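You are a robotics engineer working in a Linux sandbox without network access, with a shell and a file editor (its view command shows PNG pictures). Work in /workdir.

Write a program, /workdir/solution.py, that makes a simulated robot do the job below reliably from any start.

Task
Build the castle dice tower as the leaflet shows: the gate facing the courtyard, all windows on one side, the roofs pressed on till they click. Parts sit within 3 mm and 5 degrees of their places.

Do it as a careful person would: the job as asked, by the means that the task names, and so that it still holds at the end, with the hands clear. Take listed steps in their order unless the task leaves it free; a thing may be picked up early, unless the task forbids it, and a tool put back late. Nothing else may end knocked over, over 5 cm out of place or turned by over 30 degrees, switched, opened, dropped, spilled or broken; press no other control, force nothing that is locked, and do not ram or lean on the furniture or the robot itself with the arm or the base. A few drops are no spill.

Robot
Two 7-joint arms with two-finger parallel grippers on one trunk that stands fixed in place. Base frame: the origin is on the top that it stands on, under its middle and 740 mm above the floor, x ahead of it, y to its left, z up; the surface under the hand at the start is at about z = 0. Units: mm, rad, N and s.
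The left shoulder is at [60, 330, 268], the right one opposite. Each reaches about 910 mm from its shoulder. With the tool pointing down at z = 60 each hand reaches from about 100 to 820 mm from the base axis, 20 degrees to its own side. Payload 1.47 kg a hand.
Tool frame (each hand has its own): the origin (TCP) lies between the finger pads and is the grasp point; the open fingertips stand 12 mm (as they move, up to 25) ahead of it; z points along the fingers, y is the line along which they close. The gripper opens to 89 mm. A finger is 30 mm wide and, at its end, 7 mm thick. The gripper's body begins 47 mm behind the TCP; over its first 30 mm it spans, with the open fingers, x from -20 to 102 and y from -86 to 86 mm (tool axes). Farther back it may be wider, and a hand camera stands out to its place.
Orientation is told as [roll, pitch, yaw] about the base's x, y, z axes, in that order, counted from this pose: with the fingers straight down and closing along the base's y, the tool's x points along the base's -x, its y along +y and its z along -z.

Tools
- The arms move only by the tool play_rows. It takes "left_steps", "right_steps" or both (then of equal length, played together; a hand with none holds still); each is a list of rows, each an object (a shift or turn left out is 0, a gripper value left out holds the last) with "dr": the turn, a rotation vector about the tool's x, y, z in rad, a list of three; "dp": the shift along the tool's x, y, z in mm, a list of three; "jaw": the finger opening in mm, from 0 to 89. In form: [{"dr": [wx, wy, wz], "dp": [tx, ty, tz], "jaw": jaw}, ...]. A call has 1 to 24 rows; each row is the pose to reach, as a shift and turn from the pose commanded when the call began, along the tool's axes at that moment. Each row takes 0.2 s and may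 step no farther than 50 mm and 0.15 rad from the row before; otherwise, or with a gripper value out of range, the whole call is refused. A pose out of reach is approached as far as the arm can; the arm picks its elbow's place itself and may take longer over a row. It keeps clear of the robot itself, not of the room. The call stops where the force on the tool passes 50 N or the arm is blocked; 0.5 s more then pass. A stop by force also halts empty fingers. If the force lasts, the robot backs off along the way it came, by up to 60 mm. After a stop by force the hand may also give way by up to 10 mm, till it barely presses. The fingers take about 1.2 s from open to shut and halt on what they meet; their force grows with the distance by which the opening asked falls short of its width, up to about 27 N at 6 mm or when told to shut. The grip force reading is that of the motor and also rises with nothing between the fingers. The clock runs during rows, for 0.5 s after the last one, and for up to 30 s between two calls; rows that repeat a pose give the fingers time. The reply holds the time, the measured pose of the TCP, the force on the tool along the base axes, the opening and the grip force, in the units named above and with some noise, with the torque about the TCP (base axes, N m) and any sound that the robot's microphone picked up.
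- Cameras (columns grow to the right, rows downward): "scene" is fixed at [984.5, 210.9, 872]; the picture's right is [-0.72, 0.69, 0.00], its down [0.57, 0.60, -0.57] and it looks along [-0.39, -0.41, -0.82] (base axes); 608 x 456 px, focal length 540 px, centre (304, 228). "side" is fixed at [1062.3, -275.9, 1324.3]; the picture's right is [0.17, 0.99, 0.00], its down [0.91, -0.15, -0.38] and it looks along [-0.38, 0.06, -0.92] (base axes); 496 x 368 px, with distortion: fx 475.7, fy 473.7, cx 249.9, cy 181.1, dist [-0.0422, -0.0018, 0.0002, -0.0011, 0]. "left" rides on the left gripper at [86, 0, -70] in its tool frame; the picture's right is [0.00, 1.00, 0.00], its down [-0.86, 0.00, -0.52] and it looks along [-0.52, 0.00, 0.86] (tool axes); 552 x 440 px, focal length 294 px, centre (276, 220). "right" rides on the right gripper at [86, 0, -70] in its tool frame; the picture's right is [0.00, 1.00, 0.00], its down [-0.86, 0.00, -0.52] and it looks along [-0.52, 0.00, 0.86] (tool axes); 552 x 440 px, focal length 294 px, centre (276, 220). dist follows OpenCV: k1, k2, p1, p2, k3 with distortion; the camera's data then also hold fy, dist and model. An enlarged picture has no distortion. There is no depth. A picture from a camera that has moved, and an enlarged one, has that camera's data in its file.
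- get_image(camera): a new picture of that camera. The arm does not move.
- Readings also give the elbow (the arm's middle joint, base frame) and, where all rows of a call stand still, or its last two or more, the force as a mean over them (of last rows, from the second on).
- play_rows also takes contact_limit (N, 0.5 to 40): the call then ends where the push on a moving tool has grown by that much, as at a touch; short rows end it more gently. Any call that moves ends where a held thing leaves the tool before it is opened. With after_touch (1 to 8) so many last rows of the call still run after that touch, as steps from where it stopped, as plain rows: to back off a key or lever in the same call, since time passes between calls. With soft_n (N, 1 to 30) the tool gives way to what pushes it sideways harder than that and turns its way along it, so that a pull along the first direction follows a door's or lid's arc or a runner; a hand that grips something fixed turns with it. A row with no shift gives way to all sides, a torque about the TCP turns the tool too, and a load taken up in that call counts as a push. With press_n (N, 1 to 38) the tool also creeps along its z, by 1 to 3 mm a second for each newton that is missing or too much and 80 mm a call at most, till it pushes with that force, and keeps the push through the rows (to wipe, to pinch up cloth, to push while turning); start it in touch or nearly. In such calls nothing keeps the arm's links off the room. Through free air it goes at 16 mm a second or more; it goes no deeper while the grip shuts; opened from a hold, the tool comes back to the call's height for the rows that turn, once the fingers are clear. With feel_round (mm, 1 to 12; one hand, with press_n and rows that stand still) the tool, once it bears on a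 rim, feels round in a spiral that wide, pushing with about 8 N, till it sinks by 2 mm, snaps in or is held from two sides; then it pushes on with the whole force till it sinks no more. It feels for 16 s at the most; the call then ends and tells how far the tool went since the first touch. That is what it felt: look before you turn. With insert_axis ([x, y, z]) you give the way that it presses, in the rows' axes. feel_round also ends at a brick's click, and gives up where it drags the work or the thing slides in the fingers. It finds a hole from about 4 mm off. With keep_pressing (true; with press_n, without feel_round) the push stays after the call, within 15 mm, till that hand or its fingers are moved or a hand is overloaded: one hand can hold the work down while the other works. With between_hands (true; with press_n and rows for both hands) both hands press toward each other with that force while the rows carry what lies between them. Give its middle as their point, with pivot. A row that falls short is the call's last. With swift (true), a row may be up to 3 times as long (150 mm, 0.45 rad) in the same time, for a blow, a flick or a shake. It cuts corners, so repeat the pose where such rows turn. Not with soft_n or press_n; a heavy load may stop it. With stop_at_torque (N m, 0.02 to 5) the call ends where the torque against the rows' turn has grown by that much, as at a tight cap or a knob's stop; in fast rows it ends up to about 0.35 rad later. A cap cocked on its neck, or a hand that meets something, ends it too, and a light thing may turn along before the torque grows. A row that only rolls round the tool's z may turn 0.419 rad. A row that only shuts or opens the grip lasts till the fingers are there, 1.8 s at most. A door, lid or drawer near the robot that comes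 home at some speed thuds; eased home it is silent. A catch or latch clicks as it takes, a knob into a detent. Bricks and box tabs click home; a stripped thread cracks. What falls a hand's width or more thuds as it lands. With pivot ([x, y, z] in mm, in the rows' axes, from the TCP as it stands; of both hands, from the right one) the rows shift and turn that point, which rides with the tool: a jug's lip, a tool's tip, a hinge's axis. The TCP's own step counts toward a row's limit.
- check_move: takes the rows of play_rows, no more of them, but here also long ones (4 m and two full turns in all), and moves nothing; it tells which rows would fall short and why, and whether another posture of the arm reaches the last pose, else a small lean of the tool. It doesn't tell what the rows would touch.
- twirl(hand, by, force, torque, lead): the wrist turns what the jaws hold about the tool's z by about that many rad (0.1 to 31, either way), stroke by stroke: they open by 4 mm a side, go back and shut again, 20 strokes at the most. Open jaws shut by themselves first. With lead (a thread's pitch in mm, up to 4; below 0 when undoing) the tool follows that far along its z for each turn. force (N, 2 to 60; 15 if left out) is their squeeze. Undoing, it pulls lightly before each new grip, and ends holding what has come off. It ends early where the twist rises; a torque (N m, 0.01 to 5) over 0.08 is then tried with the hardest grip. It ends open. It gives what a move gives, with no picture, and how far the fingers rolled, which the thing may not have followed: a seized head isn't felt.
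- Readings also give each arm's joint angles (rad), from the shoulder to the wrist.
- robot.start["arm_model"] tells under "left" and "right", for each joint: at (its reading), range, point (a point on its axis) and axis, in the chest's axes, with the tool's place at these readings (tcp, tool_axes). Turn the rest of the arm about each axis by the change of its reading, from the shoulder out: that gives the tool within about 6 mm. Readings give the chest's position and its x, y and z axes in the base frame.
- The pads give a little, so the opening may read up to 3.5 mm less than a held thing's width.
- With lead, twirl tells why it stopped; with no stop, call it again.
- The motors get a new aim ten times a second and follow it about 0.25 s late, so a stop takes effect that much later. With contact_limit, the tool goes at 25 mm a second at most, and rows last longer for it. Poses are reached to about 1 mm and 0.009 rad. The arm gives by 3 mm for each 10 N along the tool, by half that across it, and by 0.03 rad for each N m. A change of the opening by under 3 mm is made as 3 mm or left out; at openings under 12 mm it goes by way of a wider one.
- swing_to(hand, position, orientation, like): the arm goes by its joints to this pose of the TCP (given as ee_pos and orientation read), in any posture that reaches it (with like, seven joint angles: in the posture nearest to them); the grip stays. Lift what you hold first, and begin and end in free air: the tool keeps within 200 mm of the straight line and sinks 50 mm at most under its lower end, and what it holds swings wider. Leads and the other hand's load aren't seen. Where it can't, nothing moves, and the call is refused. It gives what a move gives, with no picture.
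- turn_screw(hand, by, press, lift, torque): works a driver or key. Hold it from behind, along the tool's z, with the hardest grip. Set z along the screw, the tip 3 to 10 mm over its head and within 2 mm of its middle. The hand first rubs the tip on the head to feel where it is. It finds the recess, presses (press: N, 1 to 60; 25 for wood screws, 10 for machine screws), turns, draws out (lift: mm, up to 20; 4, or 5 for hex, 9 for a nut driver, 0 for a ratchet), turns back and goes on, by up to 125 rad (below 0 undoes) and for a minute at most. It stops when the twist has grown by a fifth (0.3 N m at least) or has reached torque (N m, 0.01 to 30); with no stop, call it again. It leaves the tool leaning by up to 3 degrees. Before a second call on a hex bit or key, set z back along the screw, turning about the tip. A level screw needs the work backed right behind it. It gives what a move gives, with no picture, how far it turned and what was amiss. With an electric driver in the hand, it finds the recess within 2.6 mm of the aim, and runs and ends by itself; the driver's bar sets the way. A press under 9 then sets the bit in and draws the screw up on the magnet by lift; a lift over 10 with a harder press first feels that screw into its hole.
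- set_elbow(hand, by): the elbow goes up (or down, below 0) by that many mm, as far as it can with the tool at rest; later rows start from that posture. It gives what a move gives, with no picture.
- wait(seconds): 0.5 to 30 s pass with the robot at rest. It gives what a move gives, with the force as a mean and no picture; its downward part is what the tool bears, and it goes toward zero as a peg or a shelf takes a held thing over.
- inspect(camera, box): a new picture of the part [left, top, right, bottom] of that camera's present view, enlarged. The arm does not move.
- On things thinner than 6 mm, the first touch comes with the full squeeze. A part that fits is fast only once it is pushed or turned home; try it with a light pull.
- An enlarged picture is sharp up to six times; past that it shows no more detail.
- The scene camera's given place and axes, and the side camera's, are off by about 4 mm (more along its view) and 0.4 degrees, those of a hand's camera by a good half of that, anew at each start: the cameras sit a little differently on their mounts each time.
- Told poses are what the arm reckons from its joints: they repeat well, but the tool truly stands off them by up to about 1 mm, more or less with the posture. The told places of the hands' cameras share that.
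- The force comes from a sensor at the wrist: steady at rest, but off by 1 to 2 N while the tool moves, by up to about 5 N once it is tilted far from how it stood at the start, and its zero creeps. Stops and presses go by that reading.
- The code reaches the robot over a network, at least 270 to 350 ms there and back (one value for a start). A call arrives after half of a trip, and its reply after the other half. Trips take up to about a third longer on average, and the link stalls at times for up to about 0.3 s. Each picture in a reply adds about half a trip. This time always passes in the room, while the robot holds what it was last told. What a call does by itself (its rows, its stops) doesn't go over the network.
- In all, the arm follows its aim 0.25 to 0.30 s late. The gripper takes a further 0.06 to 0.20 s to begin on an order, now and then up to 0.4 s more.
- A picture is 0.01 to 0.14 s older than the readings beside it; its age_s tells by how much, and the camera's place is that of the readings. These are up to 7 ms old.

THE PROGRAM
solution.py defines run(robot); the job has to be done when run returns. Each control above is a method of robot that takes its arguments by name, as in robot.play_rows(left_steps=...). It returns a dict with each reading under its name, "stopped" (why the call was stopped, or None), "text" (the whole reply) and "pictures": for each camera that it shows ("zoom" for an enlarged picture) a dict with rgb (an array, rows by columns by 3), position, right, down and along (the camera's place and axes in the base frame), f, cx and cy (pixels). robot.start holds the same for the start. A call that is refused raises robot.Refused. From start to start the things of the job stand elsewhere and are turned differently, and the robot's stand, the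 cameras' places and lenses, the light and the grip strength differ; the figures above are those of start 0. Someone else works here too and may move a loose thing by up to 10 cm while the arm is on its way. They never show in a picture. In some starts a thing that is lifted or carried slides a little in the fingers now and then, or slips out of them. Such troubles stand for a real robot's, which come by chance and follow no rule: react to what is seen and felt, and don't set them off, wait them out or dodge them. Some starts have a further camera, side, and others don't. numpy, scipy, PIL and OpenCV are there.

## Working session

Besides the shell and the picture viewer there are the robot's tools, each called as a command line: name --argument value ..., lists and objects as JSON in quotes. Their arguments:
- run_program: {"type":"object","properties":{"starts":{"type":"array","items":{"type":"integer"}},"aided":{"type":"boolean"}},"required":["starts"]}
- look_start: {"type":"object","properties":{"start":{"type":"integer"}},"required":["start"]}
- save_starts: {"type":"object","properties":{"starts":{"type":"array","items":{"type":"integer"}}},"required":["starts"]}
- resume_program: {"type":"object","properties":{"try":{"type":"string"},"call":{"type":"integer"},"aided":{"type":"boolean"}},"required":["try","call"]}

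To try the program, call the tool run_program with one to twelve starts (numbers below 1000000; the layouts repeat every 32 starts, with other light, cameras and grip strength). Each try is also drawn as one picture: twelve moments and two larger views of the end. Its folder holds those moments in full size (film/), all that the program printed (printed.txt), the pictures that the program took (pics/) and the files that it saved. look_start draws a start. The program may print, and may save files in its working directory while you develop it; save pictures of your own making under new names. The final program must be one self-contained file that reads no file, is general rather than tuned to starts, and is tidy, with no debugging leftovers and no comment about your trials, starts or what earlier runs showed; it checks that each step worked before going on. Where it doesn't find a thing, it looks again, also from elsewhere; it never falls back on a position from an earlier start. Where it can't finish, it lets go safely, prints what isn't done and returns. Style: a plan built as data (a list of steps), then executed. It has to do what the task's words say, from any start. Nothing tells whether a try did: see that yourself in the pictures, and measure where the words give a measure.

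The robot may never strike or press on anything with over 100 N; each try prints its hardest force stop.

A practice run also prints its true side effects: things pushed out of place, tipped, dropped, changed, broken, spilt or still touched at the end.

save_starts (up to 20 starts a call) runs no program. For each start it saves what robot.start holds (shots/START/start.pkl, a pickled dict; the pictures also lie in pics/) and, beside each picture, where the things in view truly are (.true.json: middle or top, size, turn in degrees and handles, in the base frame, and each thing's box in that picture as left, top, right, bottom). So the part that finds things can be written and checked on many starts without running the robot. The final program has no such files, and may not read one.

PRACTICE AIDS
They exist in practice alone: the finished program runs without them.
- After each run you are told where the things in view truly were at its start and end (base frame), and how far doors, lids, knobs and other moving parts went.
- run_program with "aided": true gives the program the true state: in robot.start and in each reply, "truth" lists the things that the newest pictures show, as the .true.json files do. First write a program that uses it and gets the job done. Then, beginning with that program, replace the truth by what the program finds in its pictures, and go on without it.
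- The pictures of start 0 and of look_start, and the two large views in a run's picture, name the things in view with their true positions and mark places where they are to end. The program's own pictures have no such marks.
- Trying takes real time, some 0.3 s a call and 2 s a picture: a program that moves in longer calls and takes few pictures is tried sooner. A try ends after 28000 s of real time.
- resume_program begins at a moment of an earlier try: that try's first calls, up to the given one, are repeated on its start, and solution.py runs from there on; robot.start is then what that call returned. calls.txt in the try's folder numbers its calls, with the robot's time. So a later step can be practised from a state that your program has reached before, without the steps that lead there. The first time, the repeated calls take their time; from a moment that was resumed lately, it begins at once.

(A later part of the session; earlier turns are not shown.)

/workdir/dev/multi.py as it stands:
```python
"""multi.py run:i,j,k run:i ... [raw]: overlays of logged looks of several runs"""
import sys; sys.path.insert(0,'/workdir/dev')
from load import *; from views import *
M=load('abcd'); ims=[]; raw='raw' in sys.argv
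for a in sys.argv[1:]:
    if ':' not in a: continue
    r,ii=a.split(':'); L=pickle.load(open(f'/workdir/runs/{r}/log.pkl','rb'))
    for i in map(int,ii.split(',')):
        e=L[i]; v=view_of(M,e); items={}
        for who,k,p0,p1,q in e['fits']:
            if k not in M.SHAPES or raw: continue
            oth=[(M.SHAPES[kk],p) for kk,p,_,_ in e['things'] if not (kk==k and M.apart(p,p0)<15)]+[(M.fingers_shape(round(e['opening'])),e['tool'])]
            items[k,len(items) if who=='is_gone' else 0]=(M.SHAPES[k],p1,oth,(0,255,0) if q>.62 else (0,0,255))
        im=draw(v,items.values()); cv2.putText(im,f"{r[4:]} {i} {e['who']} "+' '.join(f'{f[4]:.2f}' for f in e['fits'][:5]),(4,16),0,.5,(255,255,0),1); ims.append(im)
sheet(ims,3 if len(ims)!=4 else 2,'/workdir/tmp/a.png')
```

run_program --starts '[200,203,204,205,206,207,208,210,211,212,214,215]'

```text
start 200: the program ran to its end; ended at 839 s after 401 calls; force stops 0; side effects: none; picture: runs/042_start200/film.png
truly, at the start (base frame, mm): castle courtyard middle [573.0, -191.0, 7.0], turned -123.0 degrees; grey gatehouse middle [492.0, -432.0, 34.0], turned 92.0 degrees; beige storey middle [616.0, -547.0, 28.0], turned 92.0 degrees; purple storey middle [612.0, -427.0, 28.0], turned 92.0 degrees; battlement crown middle [496.0, -552.0, 24.0], turned 92.0 degrees; long rampart middle [650.0, 50.0, 21.0], turned 90.0 degrees; long rampart middle [595.0, 50.0, 21.0], turned 90.0 degrees; short rampart middle [650.0, 170.0, 21.0], turned 180.0 degrees; corner pillar middle [465.0, 0.0, 26.0], turned 90.0 degrees; red pennant middle [465.0, 125.0, 30.0], turned 90.0 degrees; corner pillar middle [465.0, 55.0, 26.0], turned 90.0 degrees; yellow pennant middle [465.0, 190.0, 30.0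], turned 90.0 degrees; blue turret roof middle [533.0, 5.0, 17.0], turned 90.0 degrees; blue turret roof middle [543.0, 77.0, 11.0], turned 20.0 degrees; blue turret roof middle [533.0, 115.0, 17.0], turned 90.0 degrees; blue turret roof middle [533.0, 170.0, 17.0], turned 90.0 degrees
truly, at the end (base frame, mm): castle courtyard middle [573.0, -191.0, 7.0], turned -123.0 degrees; grey gatehouse middle [608.0, -137.0, 38.0], turned -123.0 degrees; beige storey middle [608.0, -137.0, 86.0], turned -123.0 degrees; purple storey middle [608.0, -137.0, 128.0], turned -123.0 degrees; battlement crown middle [608.0, -137.0, 166.0], turned 147.0 degrees; long rampart middle [593.0, -227.0, 25.0], turned -123.0 degrees; long rampart middle [533.0, -187.0, 25.0], turned -123.0 degrees; short rampart middle [529.0, -259.0, 25.0], turned -123.0 degrees; corner pillar middle [560.0, -279.0, 30.0], turned -33.0 degrees; red pennant middle [494.0, -248.0, 64.0], turned -123.0 degrees; corner pillar middle [499.0, -239.0, 30.0], turned -34.0 degrees; yellow pennant middle [554.0, -288.0, 64.0], turned -124.0 degrees; blue turret roof middle [615.0, -167.0, 193.0], turned 43.0 degrees; blue turret roof middle [578.0, -143.0, 193.0], turned -148.0 degrees; blue turret roof middle [602.0, -106.0, 193.0], turned -2.0 degrees; blue turret roof middle [639.0, -130.0, 193.0], turned -92.0 degrees
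The castle is built.
peak MB 376 cpu 138

start 203: the program ran to its end; ended at 915 s after 418 calls; force stops 0; side effects: none; picture: runs/042_start203/film.png
truly, at the start (base frame, mm): castle courtyard middle [568.0, -177.0, 7.0], turned -110.0 degrees; grey gatehouse middle [498.0, -434.0, 34.0], turned 94.0 degrees; beige storey middle [626.0, -546.0, 28.0], turned 94.0 degrees; purple storey middle [618.0, -426.0, 28.0], turned 94.0 degrees; battlement crown middle [506.0, -554.0, 24.0], turned 94.0 degrees; long rampart middle [650.0, 50.0, 21.0], turned 90.0 degrees; long rampart middle [595.0, 50.0, 21.0], turned 90.0 degrees; short rampart middle [650.0, 170.0, 21.0], turned 180.0 degrees; corner pillar middle [465.0, 0.0, 26.0], turned 90.0 degrees; red pennant middle [465.0, 125.0, 30.0], turned 90.0 degrees; corner pillar middle [465.0, 55.0, 26.0], turned 90.0 degrees; yellow pennant middle [465.0, 190.0, 30.0], turned 90.0 degrees; blue turret roof middle [533.0, 5.0, 17.0], turned 90.0 degrees; blue turret roof middle [573.0, 87.0, 11.0], turned 9.0 degrees; blue turret roof middle [581.0, 137.0, 11.0], turned -38.0 degrees; blue turret roof middle [533.0, 170.0, 17.0], turned 90.0 degrees
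truly, at the end (base frame, mm): castle courtyard middle [568.0, -177.0, 7.0], turned -110.0 degrees; grey gatehouse middle [590.0, -117.0, 38.0], turned -110.0 degrees; beige storey middle [590.0, -117.0, 86.0], turned -109.0 degrees; purple storey middle [590.0, -117.0, 128.0], turned -110.0 degrees; battlement crown middle [590.0, -117.0, 166.0], turned -110.0 degrees; long rampart middle [528.0, -182.0, 25.0], turned 70.0 degrees; long rampart middle [596.0, -207.0, 25.0], turned 70.0 degrees; short rampart middle [542.0, -253.0, 25.0], turned -110.0 degrees; corner pillar middle [575.0, -266.0, 30.0], turned 70.0 degrees; red pennant middle [504.0, -251.0, 64.0], turned -108.0 degrees; corner pillar middle [508.0, -241.0, 30.0], turned 70.0 degrees; yellow pennant middle [572.0, -276.0, 64.0], turned -111.0 degrees; blue turret roof middle [603.0, -145.0, 193.0], turned 161.0 degrees; blue turret roof middle [562.0, -130.0, 193.0], turned -140.0 degrees; blue turret roof middle [577.0, -89.0, 193.0], turned 100.0 degrees; blue turret roof middle [618.0, -104.0, 193.0], turned -80.0 degrees
The castle is built.
peak MB 368 cpu 148

start 204: the program ran to its end; ended at 911 s after 441 calls; force stops 0; side effects: none; picture: runs/042_start204/film.png
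truly, at the start (base frame, mm): castle courtyard middle [523.0, -178.0, 7.0], turned 33.0 degrees; grey gatehouse middle [492.0, -432.0, 34.0], turned 90.0 degrees; beige storey middle [613.0, -551.0, 28.0], turned 90.0 degrees; purple storey middle [612.0, -431.0, 28.0], turned 90.0 degrees; battlement crown middle [493.0, -552.0, 24.0], turned 90.0 degrees; long rampart middle [655.0, 52.0, 21.0], turned 89.0 degrees; long rampart middle [600.0, 52.0, 21.0], turned 89.0 degrees; short rampart middle [656.0, 172.0, 21.0], turned 179.0 degrees; corner pillar middle [469.0, 3.0, 26.0], turned 89.0 degrees; red pennant middle [471.0, 129.0, 30.0], turned 89.0 degrees; corner pillar middle [470.0, 58.0, 26.0], turned 89.0 degrees; yellow pennant middle [471.0, 194.0, 30.0], turned 89.0 degrees; blue turret roof middle [537.0, 8.0, 17.0], turned 89.0 degrees; blue turret roof middle [538.0, 63.0, 17.0], turned 89.0 degrees; blue turret roof middle [573.0, 113.0, 11.0], turned 21.0 degrees; blue turret roof middle [539.0, 173.0, 17.0], turned 89.0 degrees
truly, at the end (base frame, mm): castle courtyard middle [523.0, -178.0, 7.0], turned 33.0 degrees; grey gatehouse middle [470.0, -212.0, 38.0], turned 33.0 degrees; beige storey middle [470.0, -212.0, 86.0], turned 33.0 degrees; purple storey middle [470.0, -212.0, 128.0], turned 33.0 degrees; battlement crown middle [470.0, -212.0, 166.0], turned -147.0 degrees; long rampart middle [559.0, -198.0, 25.0], turned -147.0 degrees; long rampart middle [520.0, -137.0, 25.0], turned 33.0 degrees; short rampart middle [591.0, -134.0, 25.0], turned 33.0 degrees; corner pillar middle [572.0, -104.0, 30.0], turned 33.0 degrees; red pennant middle [620.0, -159.0, 64.0], turned 32.0 degrees; corner pillar middle [611.0, -164.0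, 30.0], turned 123.0 degrees; yellow pennant middle [581.0, -98.0, 64.0], turned 34.0 degrees; blue turret roof middle [439.0, -206.0, 193.0], turned -66.0 degrees; blue turret roof middle [500.0, -219.0, 193.0], turned 109.0 degrees; blue turret roof middle [476.0, -182.0, 193.0], turned 98.0 degrees; blue turret roof middle [463.0, -243.0, 193.0], turned 154.0 degrees
The castle is built.
peak MB 356 cpu 135

start 205: the program ran to its end; ended at 830 s after 396 calls; force stops 0; side effects: none; picture: runs/042_start205/film.png
truly, at the start (base frame, mm): castle courtyard middle [538.0, -188.0, 7.0], turned 60.0 degrees; grey gatehouse middle [500.0, -438.0, 34.0], turned 95.0 degrees; beige storey middle [629.0, -548.0, 28.0], turned 95.0 degrees; purple storey middle [620.0, -428.0, 28.0], turned 95.0 degrees; battlement crown middle [510.0, -557.0, 24.0], turned 95.0 degrees; long rampart middle [657.0, 50.0, 21.0], turned 86.0 degrees; long rampart middle [602.0, 54.0, 21.0], turned 86.0 degrees; short rampart middle [666.0, 170.0, 21.0], turned 176.0 degrees; corner pillar middle [469.0, 14.0, 26.0], turned 86.0 degrees; red pennant middle [478.0, 140.0, 30.0], turned 86.0 degrees; corner pillar middle [473.0, 69.0, 26.0], turned 86.0 degrees; yellow pennant middle [483.0, 204.0, 30.0], turned 86.0 degrees; blue turret roof middle [537.0, 14.0, 17.0], turned 86.0 degrees; blue turret roof middle [541.0, 69.0, 17.0], turned 86.0 degrees; blue turret roof middle [590.0, 143.0, 11.0], turned 83.0 degrees; blue turret roof middle [550.0, 179.0, 17.0], turned 86.0 degrees
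truly, at the end (base frame, mm): castle courtyard middle [538.0, -188.0, 7.0], turned 60.0 degrees; grey gatehouse middle [506.0, -244.0, 38.0], turned 60.0 degrees; beige storey middle [506.0, -243.0, 86.0], turned 60.0 degrees; purple storey middle [506.0, -243.0, 128.0], turned 59.0 degrees; battlement crown middle [506.0, -243.0, 166.0], turned 149.0 degrees; long rampart middle [579.0, -190.0, 25.0], turned -120.0 degrees; long rampart middle [517.0, -153.0, 25.0], turned 60.0 degrees; short rampart middle [578.0, -118.0, 25.0], turned 60.0 degrees; corner pillar middle [548.0, -101.0, 30.0], turned 60.0 degrees; red pennant middle [615.0, -127.0, 64.0], turned 61.0 degrees; corner pillar middle [610.0, -137.0, 30.0], turned 60.0 degrees; yellow pennant middle [553.0, -92.0, 64.0], turned 59.0 degrees; blue turret roof middle [514.0, -273.0, 193.0], turned -33.0 degrees; blue turret roof middle [537.0, -236.0, 193.0], turned -31.0 degrees; blue turret roof middle [476.0, -251.0, 193.0], turned 164.0 degrees; blue turret roof middle [499.0, -213.0, 193.0], turned -30.0 degrees
The castle is built.
peak MB 433 cpu 125

start 206: the program ran to its end; ended at 921 s after 427 calls; force stops 0; side effects: none; picture: runs/042_start206/film.png
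truly, at the start (base frame, mm): castle courtyard middle [444.0, -89.0, 7.0], turned 51.0 degrees; grey gatehouse middle [565.0, -225.0, 34.0], turned 135.0 degrees; beige storey middle [735.0, -224.0, 28.0], turned 135.0 degrees; purple storey middle [650.0, -139.0, 28.0], turned 135.0 degrees; battlement crown middle [651.0, -309.0, 24.0], turned 135.0 degrees; long rampart middle [354.0, 212.0, 21.0], turned 135.0 degrees; long rampart middle [315.0, 173.0, 21.0], turned 135.0 degrees; short rampart middle [269.0, 297.0, 21.0], turned -135.0 degrees; corner pillar middle [258.0, 46.0, 26.0], turned 135.0 degrees; red pennant middle [169.0, 135.0, 30.0], turned 135.0 degrees; corner pillar middle [219.0, 85.0, 26.0], turned 135.0 degrees; yellow pennant middle [123.0, 181.0, 30.0], turned 135.0 degrees; blue turret roof middle [303.0, 98.0, 17.0], turned 135.0 degrees; blue turret roof middle [285.0, 156.0, 11.0], turned -45.0 degrees; blue turret roof middle [221.0, 145.0, 11.0], turned -153.0 degrees; blue turret roof middle [186.0, 214.0, 17.0], turned 135.0 degrees
truly, at the end (base frame, mm): castle courtyard middle [445.0, -90.0, 7.0], turned 50.0 degrees; grey gatehouse middle [404.0, -139.0, 38.0], turned 50.0 degrees; beige storey middle [405.0, -139.0, 86.0], turned 50.0 degrees; purple storey middle [405.0, -140.0, 128.0], turned 50.0 degrees; battlement crown middle [404.0, -140.0, 166.0], turned 140.0 degrees; long rampart middle [484.0, -98.0, 25.0], turned 50.0 degrees; long rampart middle [429.0, -53.0, 25.0], turned 51.0 degrees; short rampart middle [496.0, -27.0, 25.0], turned -130.0 degrees; corner pillar middle [524.0, -51.0, 30.0], turned 50.0 degrees; red pennant middle [530.0, -42.0, 64.0], turned 52.0 degrees; corner pillar middle [468.0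, -5.0, 30.0], turned 51.0 degrees; yellow pennant middle [475.0, 4.0, 64.0], turned 50.0 degrees; blue turret roof middle [435.0, -137.0, 193.0], turned 34.0 degrees; blue turret roof middle [401.0, -109.0, 193.0], turned 111.0 degrees; blue turret roof middle [407.0, -171.0, 193.0], turned -99.0 degrees; blue turret roof middle [373.0, -143.0, 193.0], turned -100.0 degrees
fetch: it found no way there; nothing moved
The castle is built.
peak MB 484 cpu 152

start 207: the program ran to its end; ended at 940 s after 435 calls; force stops 0; side effects: none; picture: runs/042_start207/film.png
truly, at the start (base frame, mm): castle courtyard middle [545.0, -169.0, 7.0], turned -141.0 degrees; grey gatehouse middle [489.0, -470.0, 34.0], turned 97.0 degrees; beige storey middle [622.0, -575.0, 28.0], turned 97.0 degrees; purple storey middle [608.0, -456.0, 28.0], turned 97.0 degrees; battlement crown middle [503.0, -589.0, 24.0], turned 97.0 degrees; long rampart middle [650.0, 50.0, 21.0], turned 90.0 degrees; long rampart middle [595.0, 50.0, 21.0], turned 90.0 degrees; short rampart middle [650.0, 170.0, 21.0], turned 180.0 degrees; corner pillar middle [465.0, 0.0, 26.0], turned 90.0 degrees; red pennant middle [465.0, 125.0, 30.0], turned 90.0 degrees; corner pillar middle [465.0, 55.0, 26.0], turned 90.0 degrees; yellow pennant middle [465.0, 190.0, 30.0], turned 90.0 degrees; blue turret roof middle [533.0, 5.0, 17.0], turned 90.0 degrees; blue turret roof middle [533.0, 60.0, 17.0], turned 90.0 degrees; blue turret roof middle [573.0, 123.0, 11.0], turned -79.0 degrees; blue turret roof middle [533.0, 170.0, 17.0], turned 90.0 degrees
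truly, at the end (base frame, mm): castle courtyard middle [545.0, -169.0, 7.0], turned -141.0 degrees; grey gatehouse middle [595.0, -128.0, 38.0], turned -141.0 degrees; beige storey middle [595.0, -128.0, 86.0], turned -141.0 degrees; purple storey middle [595.0, -128.0, 128.0], turned -141.0 degrees; battlement crown middle [595.0, -128.0, 166.0], turned 129.0 degrees; long rampart middle [508.0, -153.0, 25.0], turned -141.0 degrees; long rampart middle [553.0, -209.0, 25.0], turned 39.0 degrees; short rampart middle [483.0, -220.0, 25.0], turned 39.0 degrees; corner pillar middle [505.0, -247.0, 30.0], turned 130.0 degrees; red pennant middle [452.0, -199.0, 64.0], turned -140.0 degrees; corner pillar middle [460.0, -192.0, 30.0], turned 38.0 degrees; yellow pennant middle [497.0, -254.0, 64.0], turned -141.0 degrees; blue turret roof middle [564.0, -125.0, 193.0], turned 100.0 degrees; blue turret roof middle [626.0, -132.0, 193.0], turned -22.0 degrees; blue turret roof middle [592.0, -159.0, 193.0], turned -113.0 degrees; blue turret roof middle [598.0, -97.0, 193.0], turned -21.0 degrees
fetch: the yellow pennant is not where it was
The castle is built.
peak MB 372 cpu 186

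start 208: the program ran to its end; ended at 820 s after 391 calls; force stops 0; side effects: none; picture: runs/042_start208/film.png
truly, at the start (base frame, mm): castle courtyard middle [546.0, -180.0, 7.0], turned -178.0 degrees; grey gatehouse middle [490.0, -442.0, 34.0], turned 98.0 degrees; beige storey middle [625.0, -544.0, 28.0], turned 98.0 degrees; purple storey middle [609.0, -425.0, 28.0], turned 98.0 degrees; battlement crown middle [506.0, -560.0, 24.0], turned 98.0 degrees; long rampart middle [650.0, 50.0, 21.0], turned 90.0 degrees; long rampart middle [595.0, 50.0, 21.0], turned 90.0 degrees; short rampart middle [650.0, 170.0, 21.0], turned 180.0 degrees; corner pillar middle [465.0, 0.0, 26.0], turned 90.0 degrees; red pennant middle [465.0, 125.0, 30.0], turned 90.0 degrees; corner pillar middle [465.0, 55.0, 26.0], turned 90.0 degrees; yellow pennant middle [465.0, 190.0, 30.0], turned 90.0 degrees; blue turret roof middle [533.0, 5.0, 17.0], turned 90.0 degrees; blue turret roof middle [502.0, 69.0, 11.0], turned 150.0 degrees; blue turret roof middle [560.0, 56.0, 11.0], turned -13.0 degrees; blue turret roof middle [533.0, 170.0, 17.0], turned 90.0 degrees
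truly, at the end (base frame, mm): castle courtyard middle [546.0, -180.0, 7.0], turned -178.0 degrees; grey gatehouse middle [610.0, -177.0, 38.0], turned -178.0 degrees; beige storey middle [611.0, -177.0, 86.0], turned -178.0 degrees; purple storey middle [610.0, -177.0, 128.0], turned -178.0 degrees; battlement crown middle [610.0, -177.0, 166.0], turned -178.0 degrees; long rampart middle [529.0, -217.0, 25.0], turned -178.0 degrees; long rampart middle [526.0, -145.0, 25.0], turned -178.0 degrees; short rampart middle [466.0, -184.0, 25.0], turned 3.0 degrees; corner pillar middle [464.0, -148.0, 30.0], turned 92.0 degrees; red pennant middle [453.0, -149.0, 64.0], turned -178.0 degrees; corner pillar middle [467.0, -220.0, 30.0], turned 3.0 degrees; yellow pennant middle [456.0, -221.0, 64.0], turned -177.0 degrees; blue turret roof middle [633.0, -198.0, 193.0], turned 53.0 degrees; blue turret roof middle [589.0, -200.0, 193.0], turned -151.0 degrees; blue turret roof middle [587.0, -156.0, 193.0], turned 154.0 degrees; blue turret roof middle [631.0, -154.0, 193.0], turned 3.0 degrees
The castle is built.
peak MB 355 cpu 130

start 210: the program ran to its end; ended at 1314 s after 601 calls; force stops 0; side effects: none; picture: runs/042_start210/film.png
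truly, at the start (base frame, mm): castle courtyard middle [534.0, -201.0, 7.0], turned -33.0 degrees; grey gatehouse middle [509.0, -402.0, 34.0], turned 82.0 degrees; beige storey middle [610.0, -538.0, 28.0], turned 82.0 degrees; purple storey middle [627.0, -419.0, 28.0], turned 82.0 degrees; battlement crown middle [491.0, -520.0, 24.0], turned 82.0 degrees; long rampart middle [655.0, 61.0, 21.0], turned 93.0 degrees; long rampart middle [600.0, 57.0, 21.0], turned 93.0 degrees; short rampart middle [648.0, 180.0, 21.0], turned -177.0 degrees; corner pillar middle [473.0, 0.0, 26.0], turned 93.0 degrees; red pennant middle [465.0, 125.0, 30.0], turned 93.0 degrees; corner pillar middle [470.0, 55.0, 26.0], turned 93.0 degrees; yellow pennant middle [462.0, 190.0, 30.0], turned 93.0 degrees; blue turret roof middle [540.0, 9.0, 17.0], turned 93.0 degrees; blue turret roof middle [537.0, 64.0, 17.0], turned 93.0 degrees; blue turret roof middle [551.0, 112.0, 11.0], turned -131.0 degrees; blue turret roof middle [531.0, 174.0, 17.0], turned 93.0 degrees
truly, at the end (base frame, mm): castle courtyard middle [535.0, -201.0, 7.0], turned -33.0 degrees; grey gatehouse middle [481.0, -166.0, 38.0], turned -33.0 degrees; beige storey middle [481.0, -166.0, 86.0], turned -33.0 degrees; purple storey middle [482.0, -166.0, 128.0], turned -33.0 degrees; battlement crown middle [481.0, -167.0, 166.0], turned 147.0 degrees; long rampart middle [570.0, -181.0, 25.0], turned 147.0 degrees; long rampart middle [531.0, -242.0, 25.0], turned 147.0 degrees; short rampart middle [603.0, -245.0, 25.0], turned -33.0 degrees; corner pillar middle [583.0, -276.0, 30.0], turned 57.0 degrees; red pennant middle [592.0, -281.0, 64.0], turned -34.0 degrees; corner pillar middle [622.0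, -215.0, 30.0], turned 148.0 degrees; yellow pennant middle [631.0, -220.0, 64.0], turned -34.0 degrees; blue turret roof middle [488.0, -197.0, 193.0], turned 87.0 degrees; blue turret roof middle [512.0, -160.0, 193.0], turned 178.0 degrees; blue turret roof middle [475.0, -136.0, 193.0], turned 88.0 degrees; blue turret roof middle [451.0, -173.0, 193.0], turned -91.0 degrees
fetch: the short rampart slipped out of the fingers
fetch: the short rampart is not where it was
fetch: no grip suited the short rampart where it lay
fetch: the short rampart does not go into its place
fetch: the yellow pennant is not where it was
The castle is built.
peak MB 439 cpu 279

start 211: the program ran to its end; ended at 908 s after 436 calls; force stops 0; side effects: none; picture: runs/042_start211/film.png
truly, at the start (base frame, mm): castle courtyard middle [470.0, 9.0, 7.0], turned -135.0 degrees; grey gatehouse middle [554.0, -223.0, 34.0], turned 136.0 degrees; beige storey middle [723.0, -220.0, 28.0], turned 136.0 degrees; purple storey middle [637.0, -137.0, 28.0], turned 136.0 degrees; battlement crown middle [640.0, -306.0, 24.0], turned 136.0 degrees; long rampart middle [354.0, 212.0, 21.0], turned 135.0 degrees; long rampart middle [315.0, 173.0, 21.0], turned 135.0 degrees; short rampart middle [269.0, 297.0, 21.0], turned -135.0 degrees; corner pillar middle [258.0, 46.0, 26.0], turned 135.0 degrees; red pennant middle [169.0, 135.0, 30.0], turned 135.0 degrees; corner pillar middle [219.0, 85.0, 26.0], turned 135.0 degrees; yellow pennant middle [123.0, 181.0, 30.0], turned 135.0 degrees; blue turret roof middle [303.0, 98.0, 17.0], turned 135.0 degrees; blue turret roof middle [292.0, 153.0, 11.0], turned 146.0 degrees; blue turret roof middle [248.0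, 172.0, 11.0], turned -118.0 degrees; blue turret roof middle [186.0, 214.0, 17.0], turned 135.0 degrees
truly, at the end (base frame, mm): castle courtyard middle [471.0, 9.0, 7.0], turned -135.0 degrees; grey gatehouse middle [516.0, 54.0, 38.0], turned -135.0 degrees; beige storey middle [516.0, 54.0, 86.0], turned -135.0 degrees; purple storey middle [517.0, 54.0, 128.0], turned -135.0 degrees; battlement crown middle [517.0, 54.0, 166.0], turned -45.0 degrees; long rampart middle [432.0, 21.0, 25.0], turned 45.0 degrees; long rampart middle [482.0, -30.0, 25.0], turned 45.0 degrees; short rampart middle [413.0, -48.0, 25.0], turned -135.0 degrees; corner pillar middle [439.0, -73.0, 30.0], turned -135.0 degrees; red pennant middle [381.0, -30.0, 64.0], turned -135.0 degrees; corner pillar middle [388.0, -22.0, 30.0], turned 135.0 degrees; yellow pennant middle [431.0, -81.0, 64.0], turned -135.0 degrees; blue turret roof middle [548.0, 54.0, 193.0], turned -180.0 degrees; blue turret roof middle [517.0, 23.0, 193.0], turned -72.0 degrees; blue turret roof middle [517.0, 85.0, 193.0], turned 106.0 degrees; blue turret roof middle [485.0, 54.0, 193.0], turned -180.0 degrees
The castle is built.
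peak MB 380 cpu 134

start 212: the program ran to its end; ended at 826 s after 406 calls; force stops 0; side effects: none; picture: runs/042_start212/film.png
truly, at the start (base frame, mm): castle courtyard middle [534.0, -193.0, 7.0], turned 52.0 degrees; grey gatehouse middle [492.0, -446.0, 34.0], turned 87.0 degrees; beige storey middle [606.0, -572.0, 28.0], turned 87.0 degrees; purple storey middle [612.0, -452.0, 28.0], turned 87.0 degrees; battlement crown middle [486.0, -566.0, 24.0], turned 87.0 degrees; long rampart middle [650.0, 50.0, 21.0], turned 90.0 degrees; long rampart middle [595.0, 50.0, 21.0], turned 90.0 degrees; short rampart middle [650.0, 170.0, 21.0], turned 180.0 degrees; corner pillar middle [465.0, 0.0, 26.0], turned 90.0 degrees; red pennant middle [465.0, 125.0, 30.0], turned 90.0 degrees; corner pillar middle [465.0, 55.0, 26.0], turned 90.0 degrees; yellow pennant middle [465.0, 190.0, 30.0], turned 90.0 degrees; blue turret roof middle [533.0, 5.0, 17.0], turned 90.0 degrees; blue turret roof middle [533.0, 60.0, 17.0], turned 90.0 degrees; blue turret roof middle [559.0, 118.0, 11.0], turned -33.0 degrees; blue turret roof middle [533.0, 170.0, 17.0], turned 90.0 degrees
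truly, at the end (base frame, mm): castle courtyard middle [535.0, -193.0, 7.0], turned 52.0 degrees; grey gatehouse middle [496.0, -244.0, 38.0], turned 52.0 degrees; beige storey middle [496.0, -243.0, 86.0], turned 52.0 degrees; purple storey middle [496.0, -243.0, 128.0], turned 52.0 degrees; battlement crown middle [496.0, -243.0, 166.0], turned 52.0 degrees; long rampart middle [518.0, -156.0, 25.0], turned 52.0 degrees; long rampart middle [575.0, -200.0, 25.0], turned 52.0 degrees; short rampart middle [585.0, -130.0, 25.0], turned -128.0 degrees; corner pillar middle [556.0, -107.0, 30.0], turned 52.0 degrees; red pennant middle [620.0, -143.0, 64.0], turned 52.0 degrees; corner pillar middle [613.0, -152.0, 30.0], turned 52.0 degrees; yellow pennant middle [563.0, -99.0, 64.0], turned 52.0 degrees; blue turret roof middle [499.0, -274.0, 193.0], turned 53.0 degrees; blue turret roof middle [465.0, -247.0, 193.0], turned -82.0 degrees; blue turret roof middle [492.0, -212.0, 193.0], turned 116.0 degrees; blue turret roof middle [527.0, -240.0, 193.0], turned 115.0 degrees
fetch: the short rampart slipped out of the fingers
The castle is built.
peak MB 362 cpu 133

start 214: the program ran to its end; ended at 817 s after 404 calls; force stops 0; side effects: none; picture: runs/042_start214/film.png
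truly, at the start (base frame, mm): castle courtyard middle [522.0, -186.0, 7.0], turned 170.0 degrees; grey gatehouse middle [497.0, -435.0, 34.0], turned 84.0 degrees; beige storey middle [605.0, -566.0, 28.0], turned 84.0 degrees; purple storey middle [616.0, -447.0, 28.0], turned 84.0 degrees; battlement crown middle [485.0, -554.0, 24.0], turned 84.0 degrees; long rampart middle [650.0, 45.0, 21.0], turned 87.0 degrees; long rampart middle [595.0, 48.0, 21.0], turned 87.0 degrees; short rampart middle [657.0, 165.0, 21.0], turned 177.0 degrees; corner pillar middle [462.0, 6.0, 26.0], turned 87.0 degrees; red pennant middle [470.0, 131.0, 30.0], turned 87.0 degrees; corner pillar middle [465.0, 61.0, 26.0], turned 87.0 degrees; yellow pennant middle [473.0, 196.0, 30.0], turned 87.0 degrees; blue turret roof middle [530.0, 7.0, 17.0], turned 87.0 degrees; blue turret roof middle [508.0, 73.0, 11.0], turned 159.0 degrees; blue turret roof middle [577.0, 141.0, 11.0], turned 166.0 degrees; blue turret roof middle [540.0, 172.0, 17.0], turned 87.0 degrees
truly, at the end (base frame, mm): castle courtyard middle [522.0, -186.0, 7.0], turned 170.0 degrees; grey gatehouse middle [585.0, -197.0, 38.0], turned 170.0 degrees; beige storey middle [586.0, -197.0, 86.0], turned 170.0 degrees; purple storey middle [586.0, -197.0, 128.0], turned 170.0 degrees; battlement crown middle [586.0, -197.0, 166.0], turned -10.0 degrees; long rampart middle [497.0, -218.0, 25.0], turned 170.0 degrees; long rampart middle [510.0, -147.0, 25.0], turned -10.0 degrees; short rampart middle [442.0, -172.0, 25.0], turned -10.0 degrees; corner pillar middle [436.0, -207.0, 30.0], turned -10.0 degrees; red pennant middle [438.0, -134.0, 64.0], turned 170.0 degrees; corner pillar middle [448.0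, -136.0, 30.0], turned -10.0 degrees; yellow pennant middle [426.0, -205.0, 64.0], turned 169.0 degrees; blue turret roof middle [612.0, -179.0, 193.0], turned -176.0 degrees; blue turret roof middle [560.0, -215.0, 193.0], turned -161.0 degrees; blue turret roof middle [568.0, -171.0, 193.0], turned 140.0 degrees; blue turret roof middle [604.0, -223.0, 193.0], turned 48.0 degrees
The castle is built.
peak MB 362 cpu 115

start 215: the program ran to its end; ended at 869 s after 422 calls; force stops 0; side effects: none; picture: runs/042_start215/film.png
truly, at the start (base frame, mm): castle courtyard middle [555.0, -177.0, 7.0], turned -166.0 degrees; grey gatehouse middle [489.0, -446.0, 34.0], turned 96.0 degrees; beige storey middle [622.0, -552.0, 28.0], turned 96.0 degrees; purple storey middle [609.0, -432.0, 28.0], turned 96.0 degrees; battlement crown middle [503.0, -565.0, 24.0], turned 96.0 degrees; long rampart middle [642.0, 52.0, 21.0], turned 90.0 degrees; long rampart middle [587.0, 52.0, 21.0], turned 90.0 degrees; short rampart middle [642.0, 172.0, 21.0], turned 180.0 degrees; corner pillar middle [457.0, 2.0, 26.0], turned 90.0 degrees; red pennant middle [457.0, 128.0, 30.0], turned 90.0 degrees; corner pillar middle [457.0, 57.0, 26.0], turned 90.0 degrees; yellow pennant middle [457.0, 193.0, 30.0], turned 90.0 degrees; blue turret roof middle [525.0, 7.0, 17.0], turned 90.0 degrees; blue turret roof middle [544.0, 90.0, 11.0], turned -101.0 degrees; blue turret roof middle [578.0, 131.0, 11.0], turned -144.0 degrees; blue turret roof middle [525.0, 172.0, 17.0], turned 90.0 degrees
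truly, at the end (base frame, mm): castle courtyard middle [555.0, -177.0, 7.0], turned -166.0 degrees; grey gatehouse middle [617.0, -162.0, 38.0], turned -167.0 degrees; beige storey middle [617.0, -162.0, 86.0], turned -167.0 degrees; purple storey middle [618.0, -162.0, 128.0], turned -167.0 degrees; battlement crown middle [618.0, -162.0, 166.0], turned -167.0 degrees; long rampart middle [545.0, -216.0, 25.0], turned -166.0 degrees; long rampart middle [528.0, -146.0, 25.0], turned -166.0 degrees; short rampart middle [476.0, -195.0, 25.0], turned -167.0 degrees; corner pillar middle [485.0, -231.0, 30.0], turned -166.0 degrees; red pennant middle [457.0, -164.0, 64.0], turned -167.0 degrees; corner pillar middle [468.0, -161.0, 30.0], turned 104.0 degrees; yellow pennant middle [474.0, -234.0, 64.0], turned -168.0 degrees; blue turret roof middle [602.0, -188.0, 193.0], turned 14.0 degrees; blue turret roof middle [634.0, -135.0, 193.0], turned 92.0 degrees; blue turret roof middle [591.0, -146.0, 193.0], turned 150.0 degrees; blue turret roof middle [644.0, -178.0, 193.0], turned 59.0 degrees
The castle is built.
peak MB 347 cpu 110
```

```bash
cd /workdir; grep -B8 -A6 "found no way there" runs/042_start206/dev.txt | grep -v "^         rel" | cut -c1-170 | tail -32; echo; grep -B6 "yellow pennant is not" runs/042_start207/dev.txt | cut -c1-190; grep -A14 "yellow pennant is not" runs/042_start207/dev.txt | grep -v is_gone| cut -c1-190; grep "seen yellow" runs/042_start207/dev.txt runs/042_start210/dev.txt
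```

```text
    #262 t592 r play_ jaw<release n1  p[ 409.  -192.4  188. ] F[-1.3  0.4 -0.1] o29.3  
    #263 t594 r play_ release<build_in n4  p[ 409.2 -193.5  242.9] F[-1.3  0.4 -0.3] o29.3  
    #265 look 46 confirm
      follow crown q0.88 d[-0.26 -0.02  0.15] r[-0.   -0.   -0.16]
      confirm roof q0.73 d[0.31 0.02 0.11] r[ 0.07  0.12 -0.68]
   snapshot 265
== roof  right c1.3 tilt 8>8 w21 from [186.28 213.25   4.03] h0.1 l0.1 to [ 371.19 -142.33  180.33] h-39.4 l0.1 (1s)
    #266 t601 r play_ move<travel n7  p[ 409.3 -192.9  392.6] F[-1.4  0.8 -0.2] o29.3  
    #266 REFUSED swing_to it found no way there; nothing moved
    #267 t604 r swing move<travel n1  p[338.   -8.  244.1] F[-0.6 -0.1 -0.5] o29.3  
    #267 REFUSED swing_to it found no way there; nothing moved
    #268 t606 r swing move<travel n1  p[287.8  91.9 202. ] F[-0.4  0.3 -0.2] o29.3  
    #268 REFUSED swing_to it found no way there; nothing moved
    #269 t608 r swing move<travel n1  p[247.  150.4 190.7] F[ 0.   0.2 -0.8] o29.3  
    #269 REFUSED swing_to it found no way there; nothing moved
fetch: it found no way there; nothing moved
    #270 t612 r swing move<travel n1  p[502.1 -43.7 285.3] F[-0.1  0.  -0.3] o29.3  
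    #271 t614 r play_ jaw<hover_over n1  p[502.2 -43.8 285.2] F[-0.1  0.  -0.2] o88.7  
    #273 look 47 check
      follow courtyard q0.88 d[0.15 0.05 0.15] r[-0.   -0.   -0.21]
      is_gone roof q0.86 d[ 1.36 -1.26  0.21] r[0.01 0.04 0.  ]
      is_gone roof q0.89 d[ 0.72  0.25 -1.07] r[-0.02 -0.02  0.  ]

    #380 t823 r swing move<travel n1  p[ 521.5 -252.7  323.3] F[0.  0.3 0.4] o0.0  
    #381 t825 r swing move<travel n1  p[466.9 185.5 119.9] F[0.  0.4 0.2] o0.0  
    #383 look 67 sight
      sight yellow pennant q0.60 d[1.19 3.45 0.25] r[ 0.55  2.24 -0.82]
      search yellow pennant 3s 0.40@465,180 0.32@464,183 0.31@463,187 0.22@464,187 0.22@464,166 0.25@464,189L
      propped yellow pennant q0.51 d[-18.07   0.11  -1.7 ] r[ 0.28 18.63  0.31]
fetch: the yellow pennant is not where it was
fetch: the yellow pennant is not where it was
    #384 t837 r swing move<travel n1  p[ 516.7 -183.6  290.2] F[-0.6 -0.1  0.1] o0.0  
    #385 t840 r play_ jaw<hover_over n1  p[ 516.2 -184.5  290.2] F[-0.7  0.   0.1] o88.8  
    #387 look 68 check
      follow courtyard q0.89 d[-0.12  0.4  -0.11] r[ 0.    0.   -0.07]
runs/042_start207/dev.txt:      seen yellow pennant [467.03 177.94   4.06] h90.3 l3.1
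runs/042_start207/dev.txt:      seen yellow pennant [465.23 179.17   4.08] h89.6 l3.9
runs/042_start207/dev.txt:      seen yellow pennant [463.4  179.76   4.  ] h89.2 l4.2
runs/042_start210/dev.txt:      seen yellow pennant [463.73 178.66   4.03] h94.0 l3.0
runs/042_start210/dev.txt:      seen yellow pennant [461.28 178.13   4.06] h93.2 l4.2
runs/042_start210/dev.txt:      seen yellow pennant [460.72 179.38   4.22] h93.3 l4.4
```

```bash
cd /workdir && sed -n '/short rampart slipped/,/== long rampart/p' runs/042_start210/dev.txt | grep -v "is_gone\|^         rel\|play_\|swing\|snapshot" | cut -c1-170 | head -120
```

```text
fetch: the short rampart slipped out of the fingers
    #98 look 25 check
      follow courtyard q0.96 d[0.7  0.01 0.08] r[-0.    0.   -0.03]
    #101 look 26 overview
      search short rampart 3s 0.78@598,84 0.69@498,-36L 0.67@466,-23L 0.67@463,-29L 0.66@466,-23L 0.57@594,67
    #102 look 27 take_stock
      take_stock short rampart q0.41 d[2.39 0.23 0.26] r[-0.04 -0.01  0.01]
      search short rampart 2s 0.44@500,-27 0.48@464,-28L 0.43@497,-38L 0.41@493,-45L 0.38@466,-23L 0.38@498,-13L
      propped short rampart q0.72 d[ 1.33 -9.77  0.59] r[ 5.61 -2.45 -2.27]
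    #103 look 28 take_stock
      take_stock short rampart q0.32 d[ 0.1  -0.24 -0.11] r[-0.   -0.11 -0.02]
      search short rampart 2s 0.43@463,-29L 0.41@493,-45L 0.39@497,-38L 0.38@466,-23L 0.36@498,-13L 0.32@494,-24
      propped short rampart q0.72 d[-0.75 -8.52  0.95] r[ 4.44  1.33 -2.35]
    #104 look 29 take_stock
      take_stock short rampart q0.39 d[ 0.03 -0.43 -0.08] r[-0.08 -0.13 -0.02]
      search short rampart 2s 0.45@500,-27 0.39@497,-38L 0.38@466,-23L 0.31@487,-39 0.31@495,-37 0.36@461,-19L
      propped short rampart q0.51 d[20.09 -0.12 31.89] r[ 0.32 -9.85 -0.11]
    #109 look 30 overview
      candidates short rampart q0.07 d[-0.12 -2.07  0.07] r[ 0.03 -0.   -0.35]
      search short rampart 5s 0.66@661,46 0.62@661,40 0.60@660,54 0.57@507,-31 0.56@660,51 0.46@504,-37
    #110 look 31 take_stock
      take_stock short rampart q0.38 d[0.9  0.05 1.13] r[ 0.05  0.11 -1.33]
      search short rampart 2s 0.38@507,-30 0.23@511,-33 0.26@489,-43L 0.26@464,-33L 0.21@485,-30 0.26@467,-56L
      propped short rampart q0.46 d[ -4.86 -11.5    4.96] r[-38.6    5.03 -15.76]
    #111 look 32 take_stock
      take_stock short rampart q0.20 d[-0.04  0.83 -0.09] r[-0.06 -0.03 -4.57]
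      search short rampart 2s 0.39@507,-30 0.28@466,-29L 0.27@474,-60L 0.27@466,-55L 0.21@503,-17 0.21@513,-24
      propped short rampart q0.50 d[ 2.51 -0.71 -0.14] r[ 2.67 -0.66 21.51]
    #112 look 33 take_stock
      take_stock short rampart q0.31 d[ 0.83  0.14 -1.73] r[-0.06 -0.49  0.03]
      search short rampart 2s 0.37@507,-30 0.30@495,-39L 0.30@467,-19L 0.25@508,-20 0.23@505,-33 0.22@491,-43
      propped short rampart q0.49 d[ 5.03 -7.04 -0.42] r[ 2.69 -0.33 13.85]
    #116 look 34 overview
      search short rampart 4s 0.56@489,-32L 0.51@489,-35 0.50@502,-43 0.51@461,-19L 0.48@459,-43L 0.42@485,-31
    #117 look 35 take_stock
      take_stock short rampart q0.29 d[0.08 0.21 0.44] r[-0.    0.44 -0.09]
      search short rampart 2s 0.35@503,-40 0.34@468,-15L 0.33@493,-38L 0.30@460,-19L 0.24@498,-48 0.24@497,-39
      propped short rampart q0.66 d[-11.65   8.14   0.13] r[  9.11  -1.41 -10.54]
      seen short rampart [477.87 -52.92  28.46] h153.4 l96.7
== short rampart RELAY right c2.3 tilt 37>0 w34 from [477.87 -52.92  28.46] h153.4 l96.7 to [476.15  17.15   6.43] h-60.0 l90.0 (3s)
    #121 look 36 sight
      sight short rampart q0.32 d[-0.16  1.49  4.2 ] r[-7.78 10.53 -1.52]
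      search short rampart 2s 0.41@485,-62L 0.40@485,-62L 0.31@515,-50L 0.29@486,-36L 0.28@501,-27L 0.16@475,-23
      propped short rampart q0.56 d[5.22 8.04 1.92] r[13.47 -1.61  9.28]
fetch: the short rampart is not where it was
    #125 look 37 check
      follow courtyard q0.96 d[0.06 0.23 0.05] r[-0.    0.   -0.01]
    #128 look 38 overview
      search short rampart 2s 0.75@600,50 0.61@495,-38L 0.55@502,-31 0.54@461,-51L 0.50@464,-23L 0.50@464,-23L
    #129 look 39 take_stock
      take_stock short rampart q0.28 d[ 0.6  -1.23 -0.68] r[ 0.04 -0.76  0.04]
      search short rampart 2s 0.34@501,-30 0.37@459,-18L 0.35@464,-21L 0.35@489,-35L 0.32@460,-51L 0.27@502,-19
      propped short rampart q0.76 d[ 0.42 -7.44  0.77] r[-10.41   0.8   10.18]
      seen short rampart [467.64 -22.86  12.43] h63.9 l80.6
== PUSH [11.97 43.38  0.  ] from [477.55 -62.76  36.22] tilt 0
fetch: no grip suited the short rampart where it lay
    #140 look 40 check
      follow courtyard q0.96 d[-0.49 -0.07  0.1 ] r[-0.    0.   -0.05]
    #143 look 41 overview
      search short rampart 3s 0.61@506,-12 0.57@601,49 0.61@470,-6L 0.56@469,-6L 0.54@501,-20L 0.41@479,-31
    #144 look 42 take_stock
      take_stock short rampart q0.27 d[-0.23 -0.47 -0.41] r[ 0.   -0.03  2.45]
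      search short rampart 2s 0.39@470,-6L 0.34@507,-12 0.30@501,-19L 0.27@501,6L 0.27@490,11L 0.19@502,-21
      propped short rampart q0.70 d[-0.92  0.75  1.01] r[ -6.42   1.76 -10.43]
      seen short rampart [472.05  -6.07  10.55] h67.8 l83.7
== short rampart HAND left c1.1 tilt 12>90 w45.74 from [472.05  -6.07  10.55] h67.8 l83.7 to [520. 120. 320.] h0.0 l0.0 (1s)
== short rampart HAND right c1.8 tilt 23>23 w4.5 from [520. 120. 320.] h0.0 l0.0 to [ 602.97 -244.42    8.98] h-122.7 l0.1 (1s)
    #149 look 43 sight
      sight short rampart q0.74 d[-0.72 -2.14 -0.65] r[ 0.2  -0.14  0.27]
      search short rampart 1s 0.32@487,-13 0.33@470,-5L 0.20@486,-33 0.22@502,-19L 0.17@498,-36 0.17@495,-15
      seen short rampart [472.2   -7.07  10.44] h67.7 l83.8
    #157 look 44 hand_over
      measure_load short rampart q0.61 d[-0.68 -0.28 -0.63] r[-0.68  1.28 -0.08]
      wide q0.54 d[ 0.04 -1.87 -2.34] r[0.39 0.15 0.8 ]
      holds d[-0.68 -0.28 -0.63] r[-0.68  1.28 -0.08] in tool [-18.55   0.68  22.01]
    #166 look 45 hand_over
      ranged short rampart q0.38 d[2.07 0.24 0.69] r[ 0.41 -0.69  0.21]
      ranged short rampart q0.48 d[-2.71  0.2  -1.  ] r[0.4  0.5  0.12]
      ranged short rampart q0.50 d[-2.31  0.24 -0.94] r[0.48 0.22 0.26]
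      ranged short rampart q0.39 d[2.18 0.19 1.08] r[-0.17  0.69  0.62]
      ranged short rampart q0.58 d[-1.6   0.21 -0.79] r[ 0.52 -0.27  0.35]
      ranged short rampart q0.59 d[-1.23  0.13 -0.7 ] r[ 0.37 -0.58  0.37]
      ranged short rampart q0.60 d[-0.92  0.09 -0.62] r[ 0.04 -0.81  0.78]
      ranged short rampart q0.61 d[-0.56  0.15 -0.54] r[ 0.1  -1.11  0.72]
      ranged short rampart q0.71 d[-0.17  0.13 -0.45] r[ 0.01 -1.43  0.65]
      ranged short rampart q0.73 d[ 0.02  0.12 -0.34] r[-0.07 -1.65  0.59]
      ranged short rampart q0.76 d[ 0.32  0.1  -0.23] r[-0.14 -1.93  0.5 ]
      ranged short rampart q0.74 d[ 0.56 -0.02 -0.12] r[-0.33 -2.18  0.35]
      ranged short rampart q0.61 d[-2.43  0.03 -0.86] r[-0.17  0.96  0.49]
      holds d[ 4.75  0.2  -2.56] r[-0.14 -1.93  0.5 ] in tool [10.44  0.17 45.26]
    #171 look 46 mouth_seen
      measure_load short rampart q0.69 d[-0.1  -0.27 -0.01] r[-0.78  0.1   0.37]
      wide q0.59 d[-3.99 -0.29  1.5 ] r[0.05 0.88 0.13]
      holds d[-0.1  -0.27 -0.01] r[-0.78  0.1   0.37] in tool [10.54 -0.1  45.23]
      follow courtyard q0.94 d[ 0.13 -0.69 -0.49] r[-0.    0.   -0.03]
   in short rampart attempt 0 False d[-0.57  0.11 35.42] r[-0.24  0.08  0.25]
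    #176 look 47 mouth_seen
      measure_load short rampart q0.71 d[ 0.08 -0.22  0.02] r[-0.34 -0.04 -0.08]
      wide q0.50 d[-6.25  0.17  5.82] r[ 0.31 -3.39  0.69]
      holds d[ 0.08 -0.22  0.02] r[-0.34 -0.04 -0.08] in tool [10.46 -0.32 45.24]
      follow courtyard q0.93 d[-0.03  0.14  0.02] r[ 0.   -0.    0.13]
   in short rampart attempt 1 False d[-1.36  0.57 35.89] r[-0.05  0.33  0.08]
    #181 look 48 mouth_seen
      measure_load short rampart q0.74 d[-0.04 -0.06 -0.  ] r[-0.09  0.07 -0.11]
      wide q0.53 d[-3.41  0.01  1.74] r[ 0.05 -9.65  0.04]
      holds d[-0.04 -0.06 -0.  ] r[-0.09  0.07 -0.11] in tool [10.49 -0.38 45.23]
      follow courtyard q0.91 d[-0.05  0.03 -0.06] r[ 0.   -0.    0.01]
   in short rampart attempt 2 False d[-0.53  0.55 35.51] r[-0.04 -0.12  0.01]
    #186 look 49 mouth_seen
      measure_load short rampart q0.74 d[ 0.07 -0.12  0.01] r[-0.13 -0.09 -0.31]
      wide q0.67 d[-5.   -0.01  1.91] r[0.02 0.93 0.11]
      holds d[ 0.07 -0.12  0.01] r[-0.13 -0.09 -0.31] in tool [10.42 -0.5  45.24]
      follow courtyard q0.95 d[ 0.14 -0.01  0.12] r[-0.   0.  -0.1]
   in short rampart attempt 3 False d[-0.21  0.58 35.66] r[ 0.15 -0.62 -0.31]
fetch: the short rampart does not go into its place
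    #193 look 50 set_down
      measure_load short rampart q0.56 d[1.86 0.   0.45] r[ 0.05 -1.52 -0.31]
      wide q0.66 d[-0.96  0.27 -2.6 ] r[ 0.36 -3.09  0.39]
      holds d[-0.96  0.27 -2.6 ] r[ 0.36 -3.09  0.39] in tool [12.25 -0.29 47.33]
    #201 look 51 check
```

```bash
cd /workdir && sed -n '/look 46 mouth/,/look 47 mouth/p' runs/042_start210/dev.txt | cut -c1-220; python dev/multi.py 042_start210:27,35,44,46,47,50
```

```text
    #171 look 46 mouth_seen
      measure_load short rampart q0.69 d[-0.1  -0.27 -0.01] r[-0.78  0.1   0.37]
      wide q0.59 d[-3.99 -0.29  1.5 ] r[0.05 0.88 0.13]
      holds d[-0.1  -0.27 -0.01] r[-0.78  0.1   0.37] in tool [10.54 -0.1  45.23]
      follow courtyard q0.94 d[ 0.13 -0.69 -0.49] r[-0.    0.   -0.03]
    #172 t476 r play_ dip_in<build_in n9 {'contact_limit': 4.0} p[ 606.2 -239.    95.9] F[-0.3  0.1  1.5] o5.3  stopped in row 5 (right hand): the force on the tool changed by as much as was asked; the 
         rel d[-0.57  0.11 35.42] r[-0.24  0.08  0.25]
   in short rampart attempt 0 False d[-0.57  0.11 35.42] r[-0.24  0.08  0.25]
    #173 t478 r play_ build_in<fetch n4  p[ 605.7 -237.8  107.6] F[0.  0.  0.3] o4.8  
    #174 t480 r play_ build_in<fetch n9 {'contact_limit': 4.0} p[ 606.6 -238.7   96.4] F[-0.4  0.2  1.1] o4.8  stopped in row 5 (right hand): the force on the tool changed by as much as was asked; the 
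    #176 look 47 mouth_seen
```

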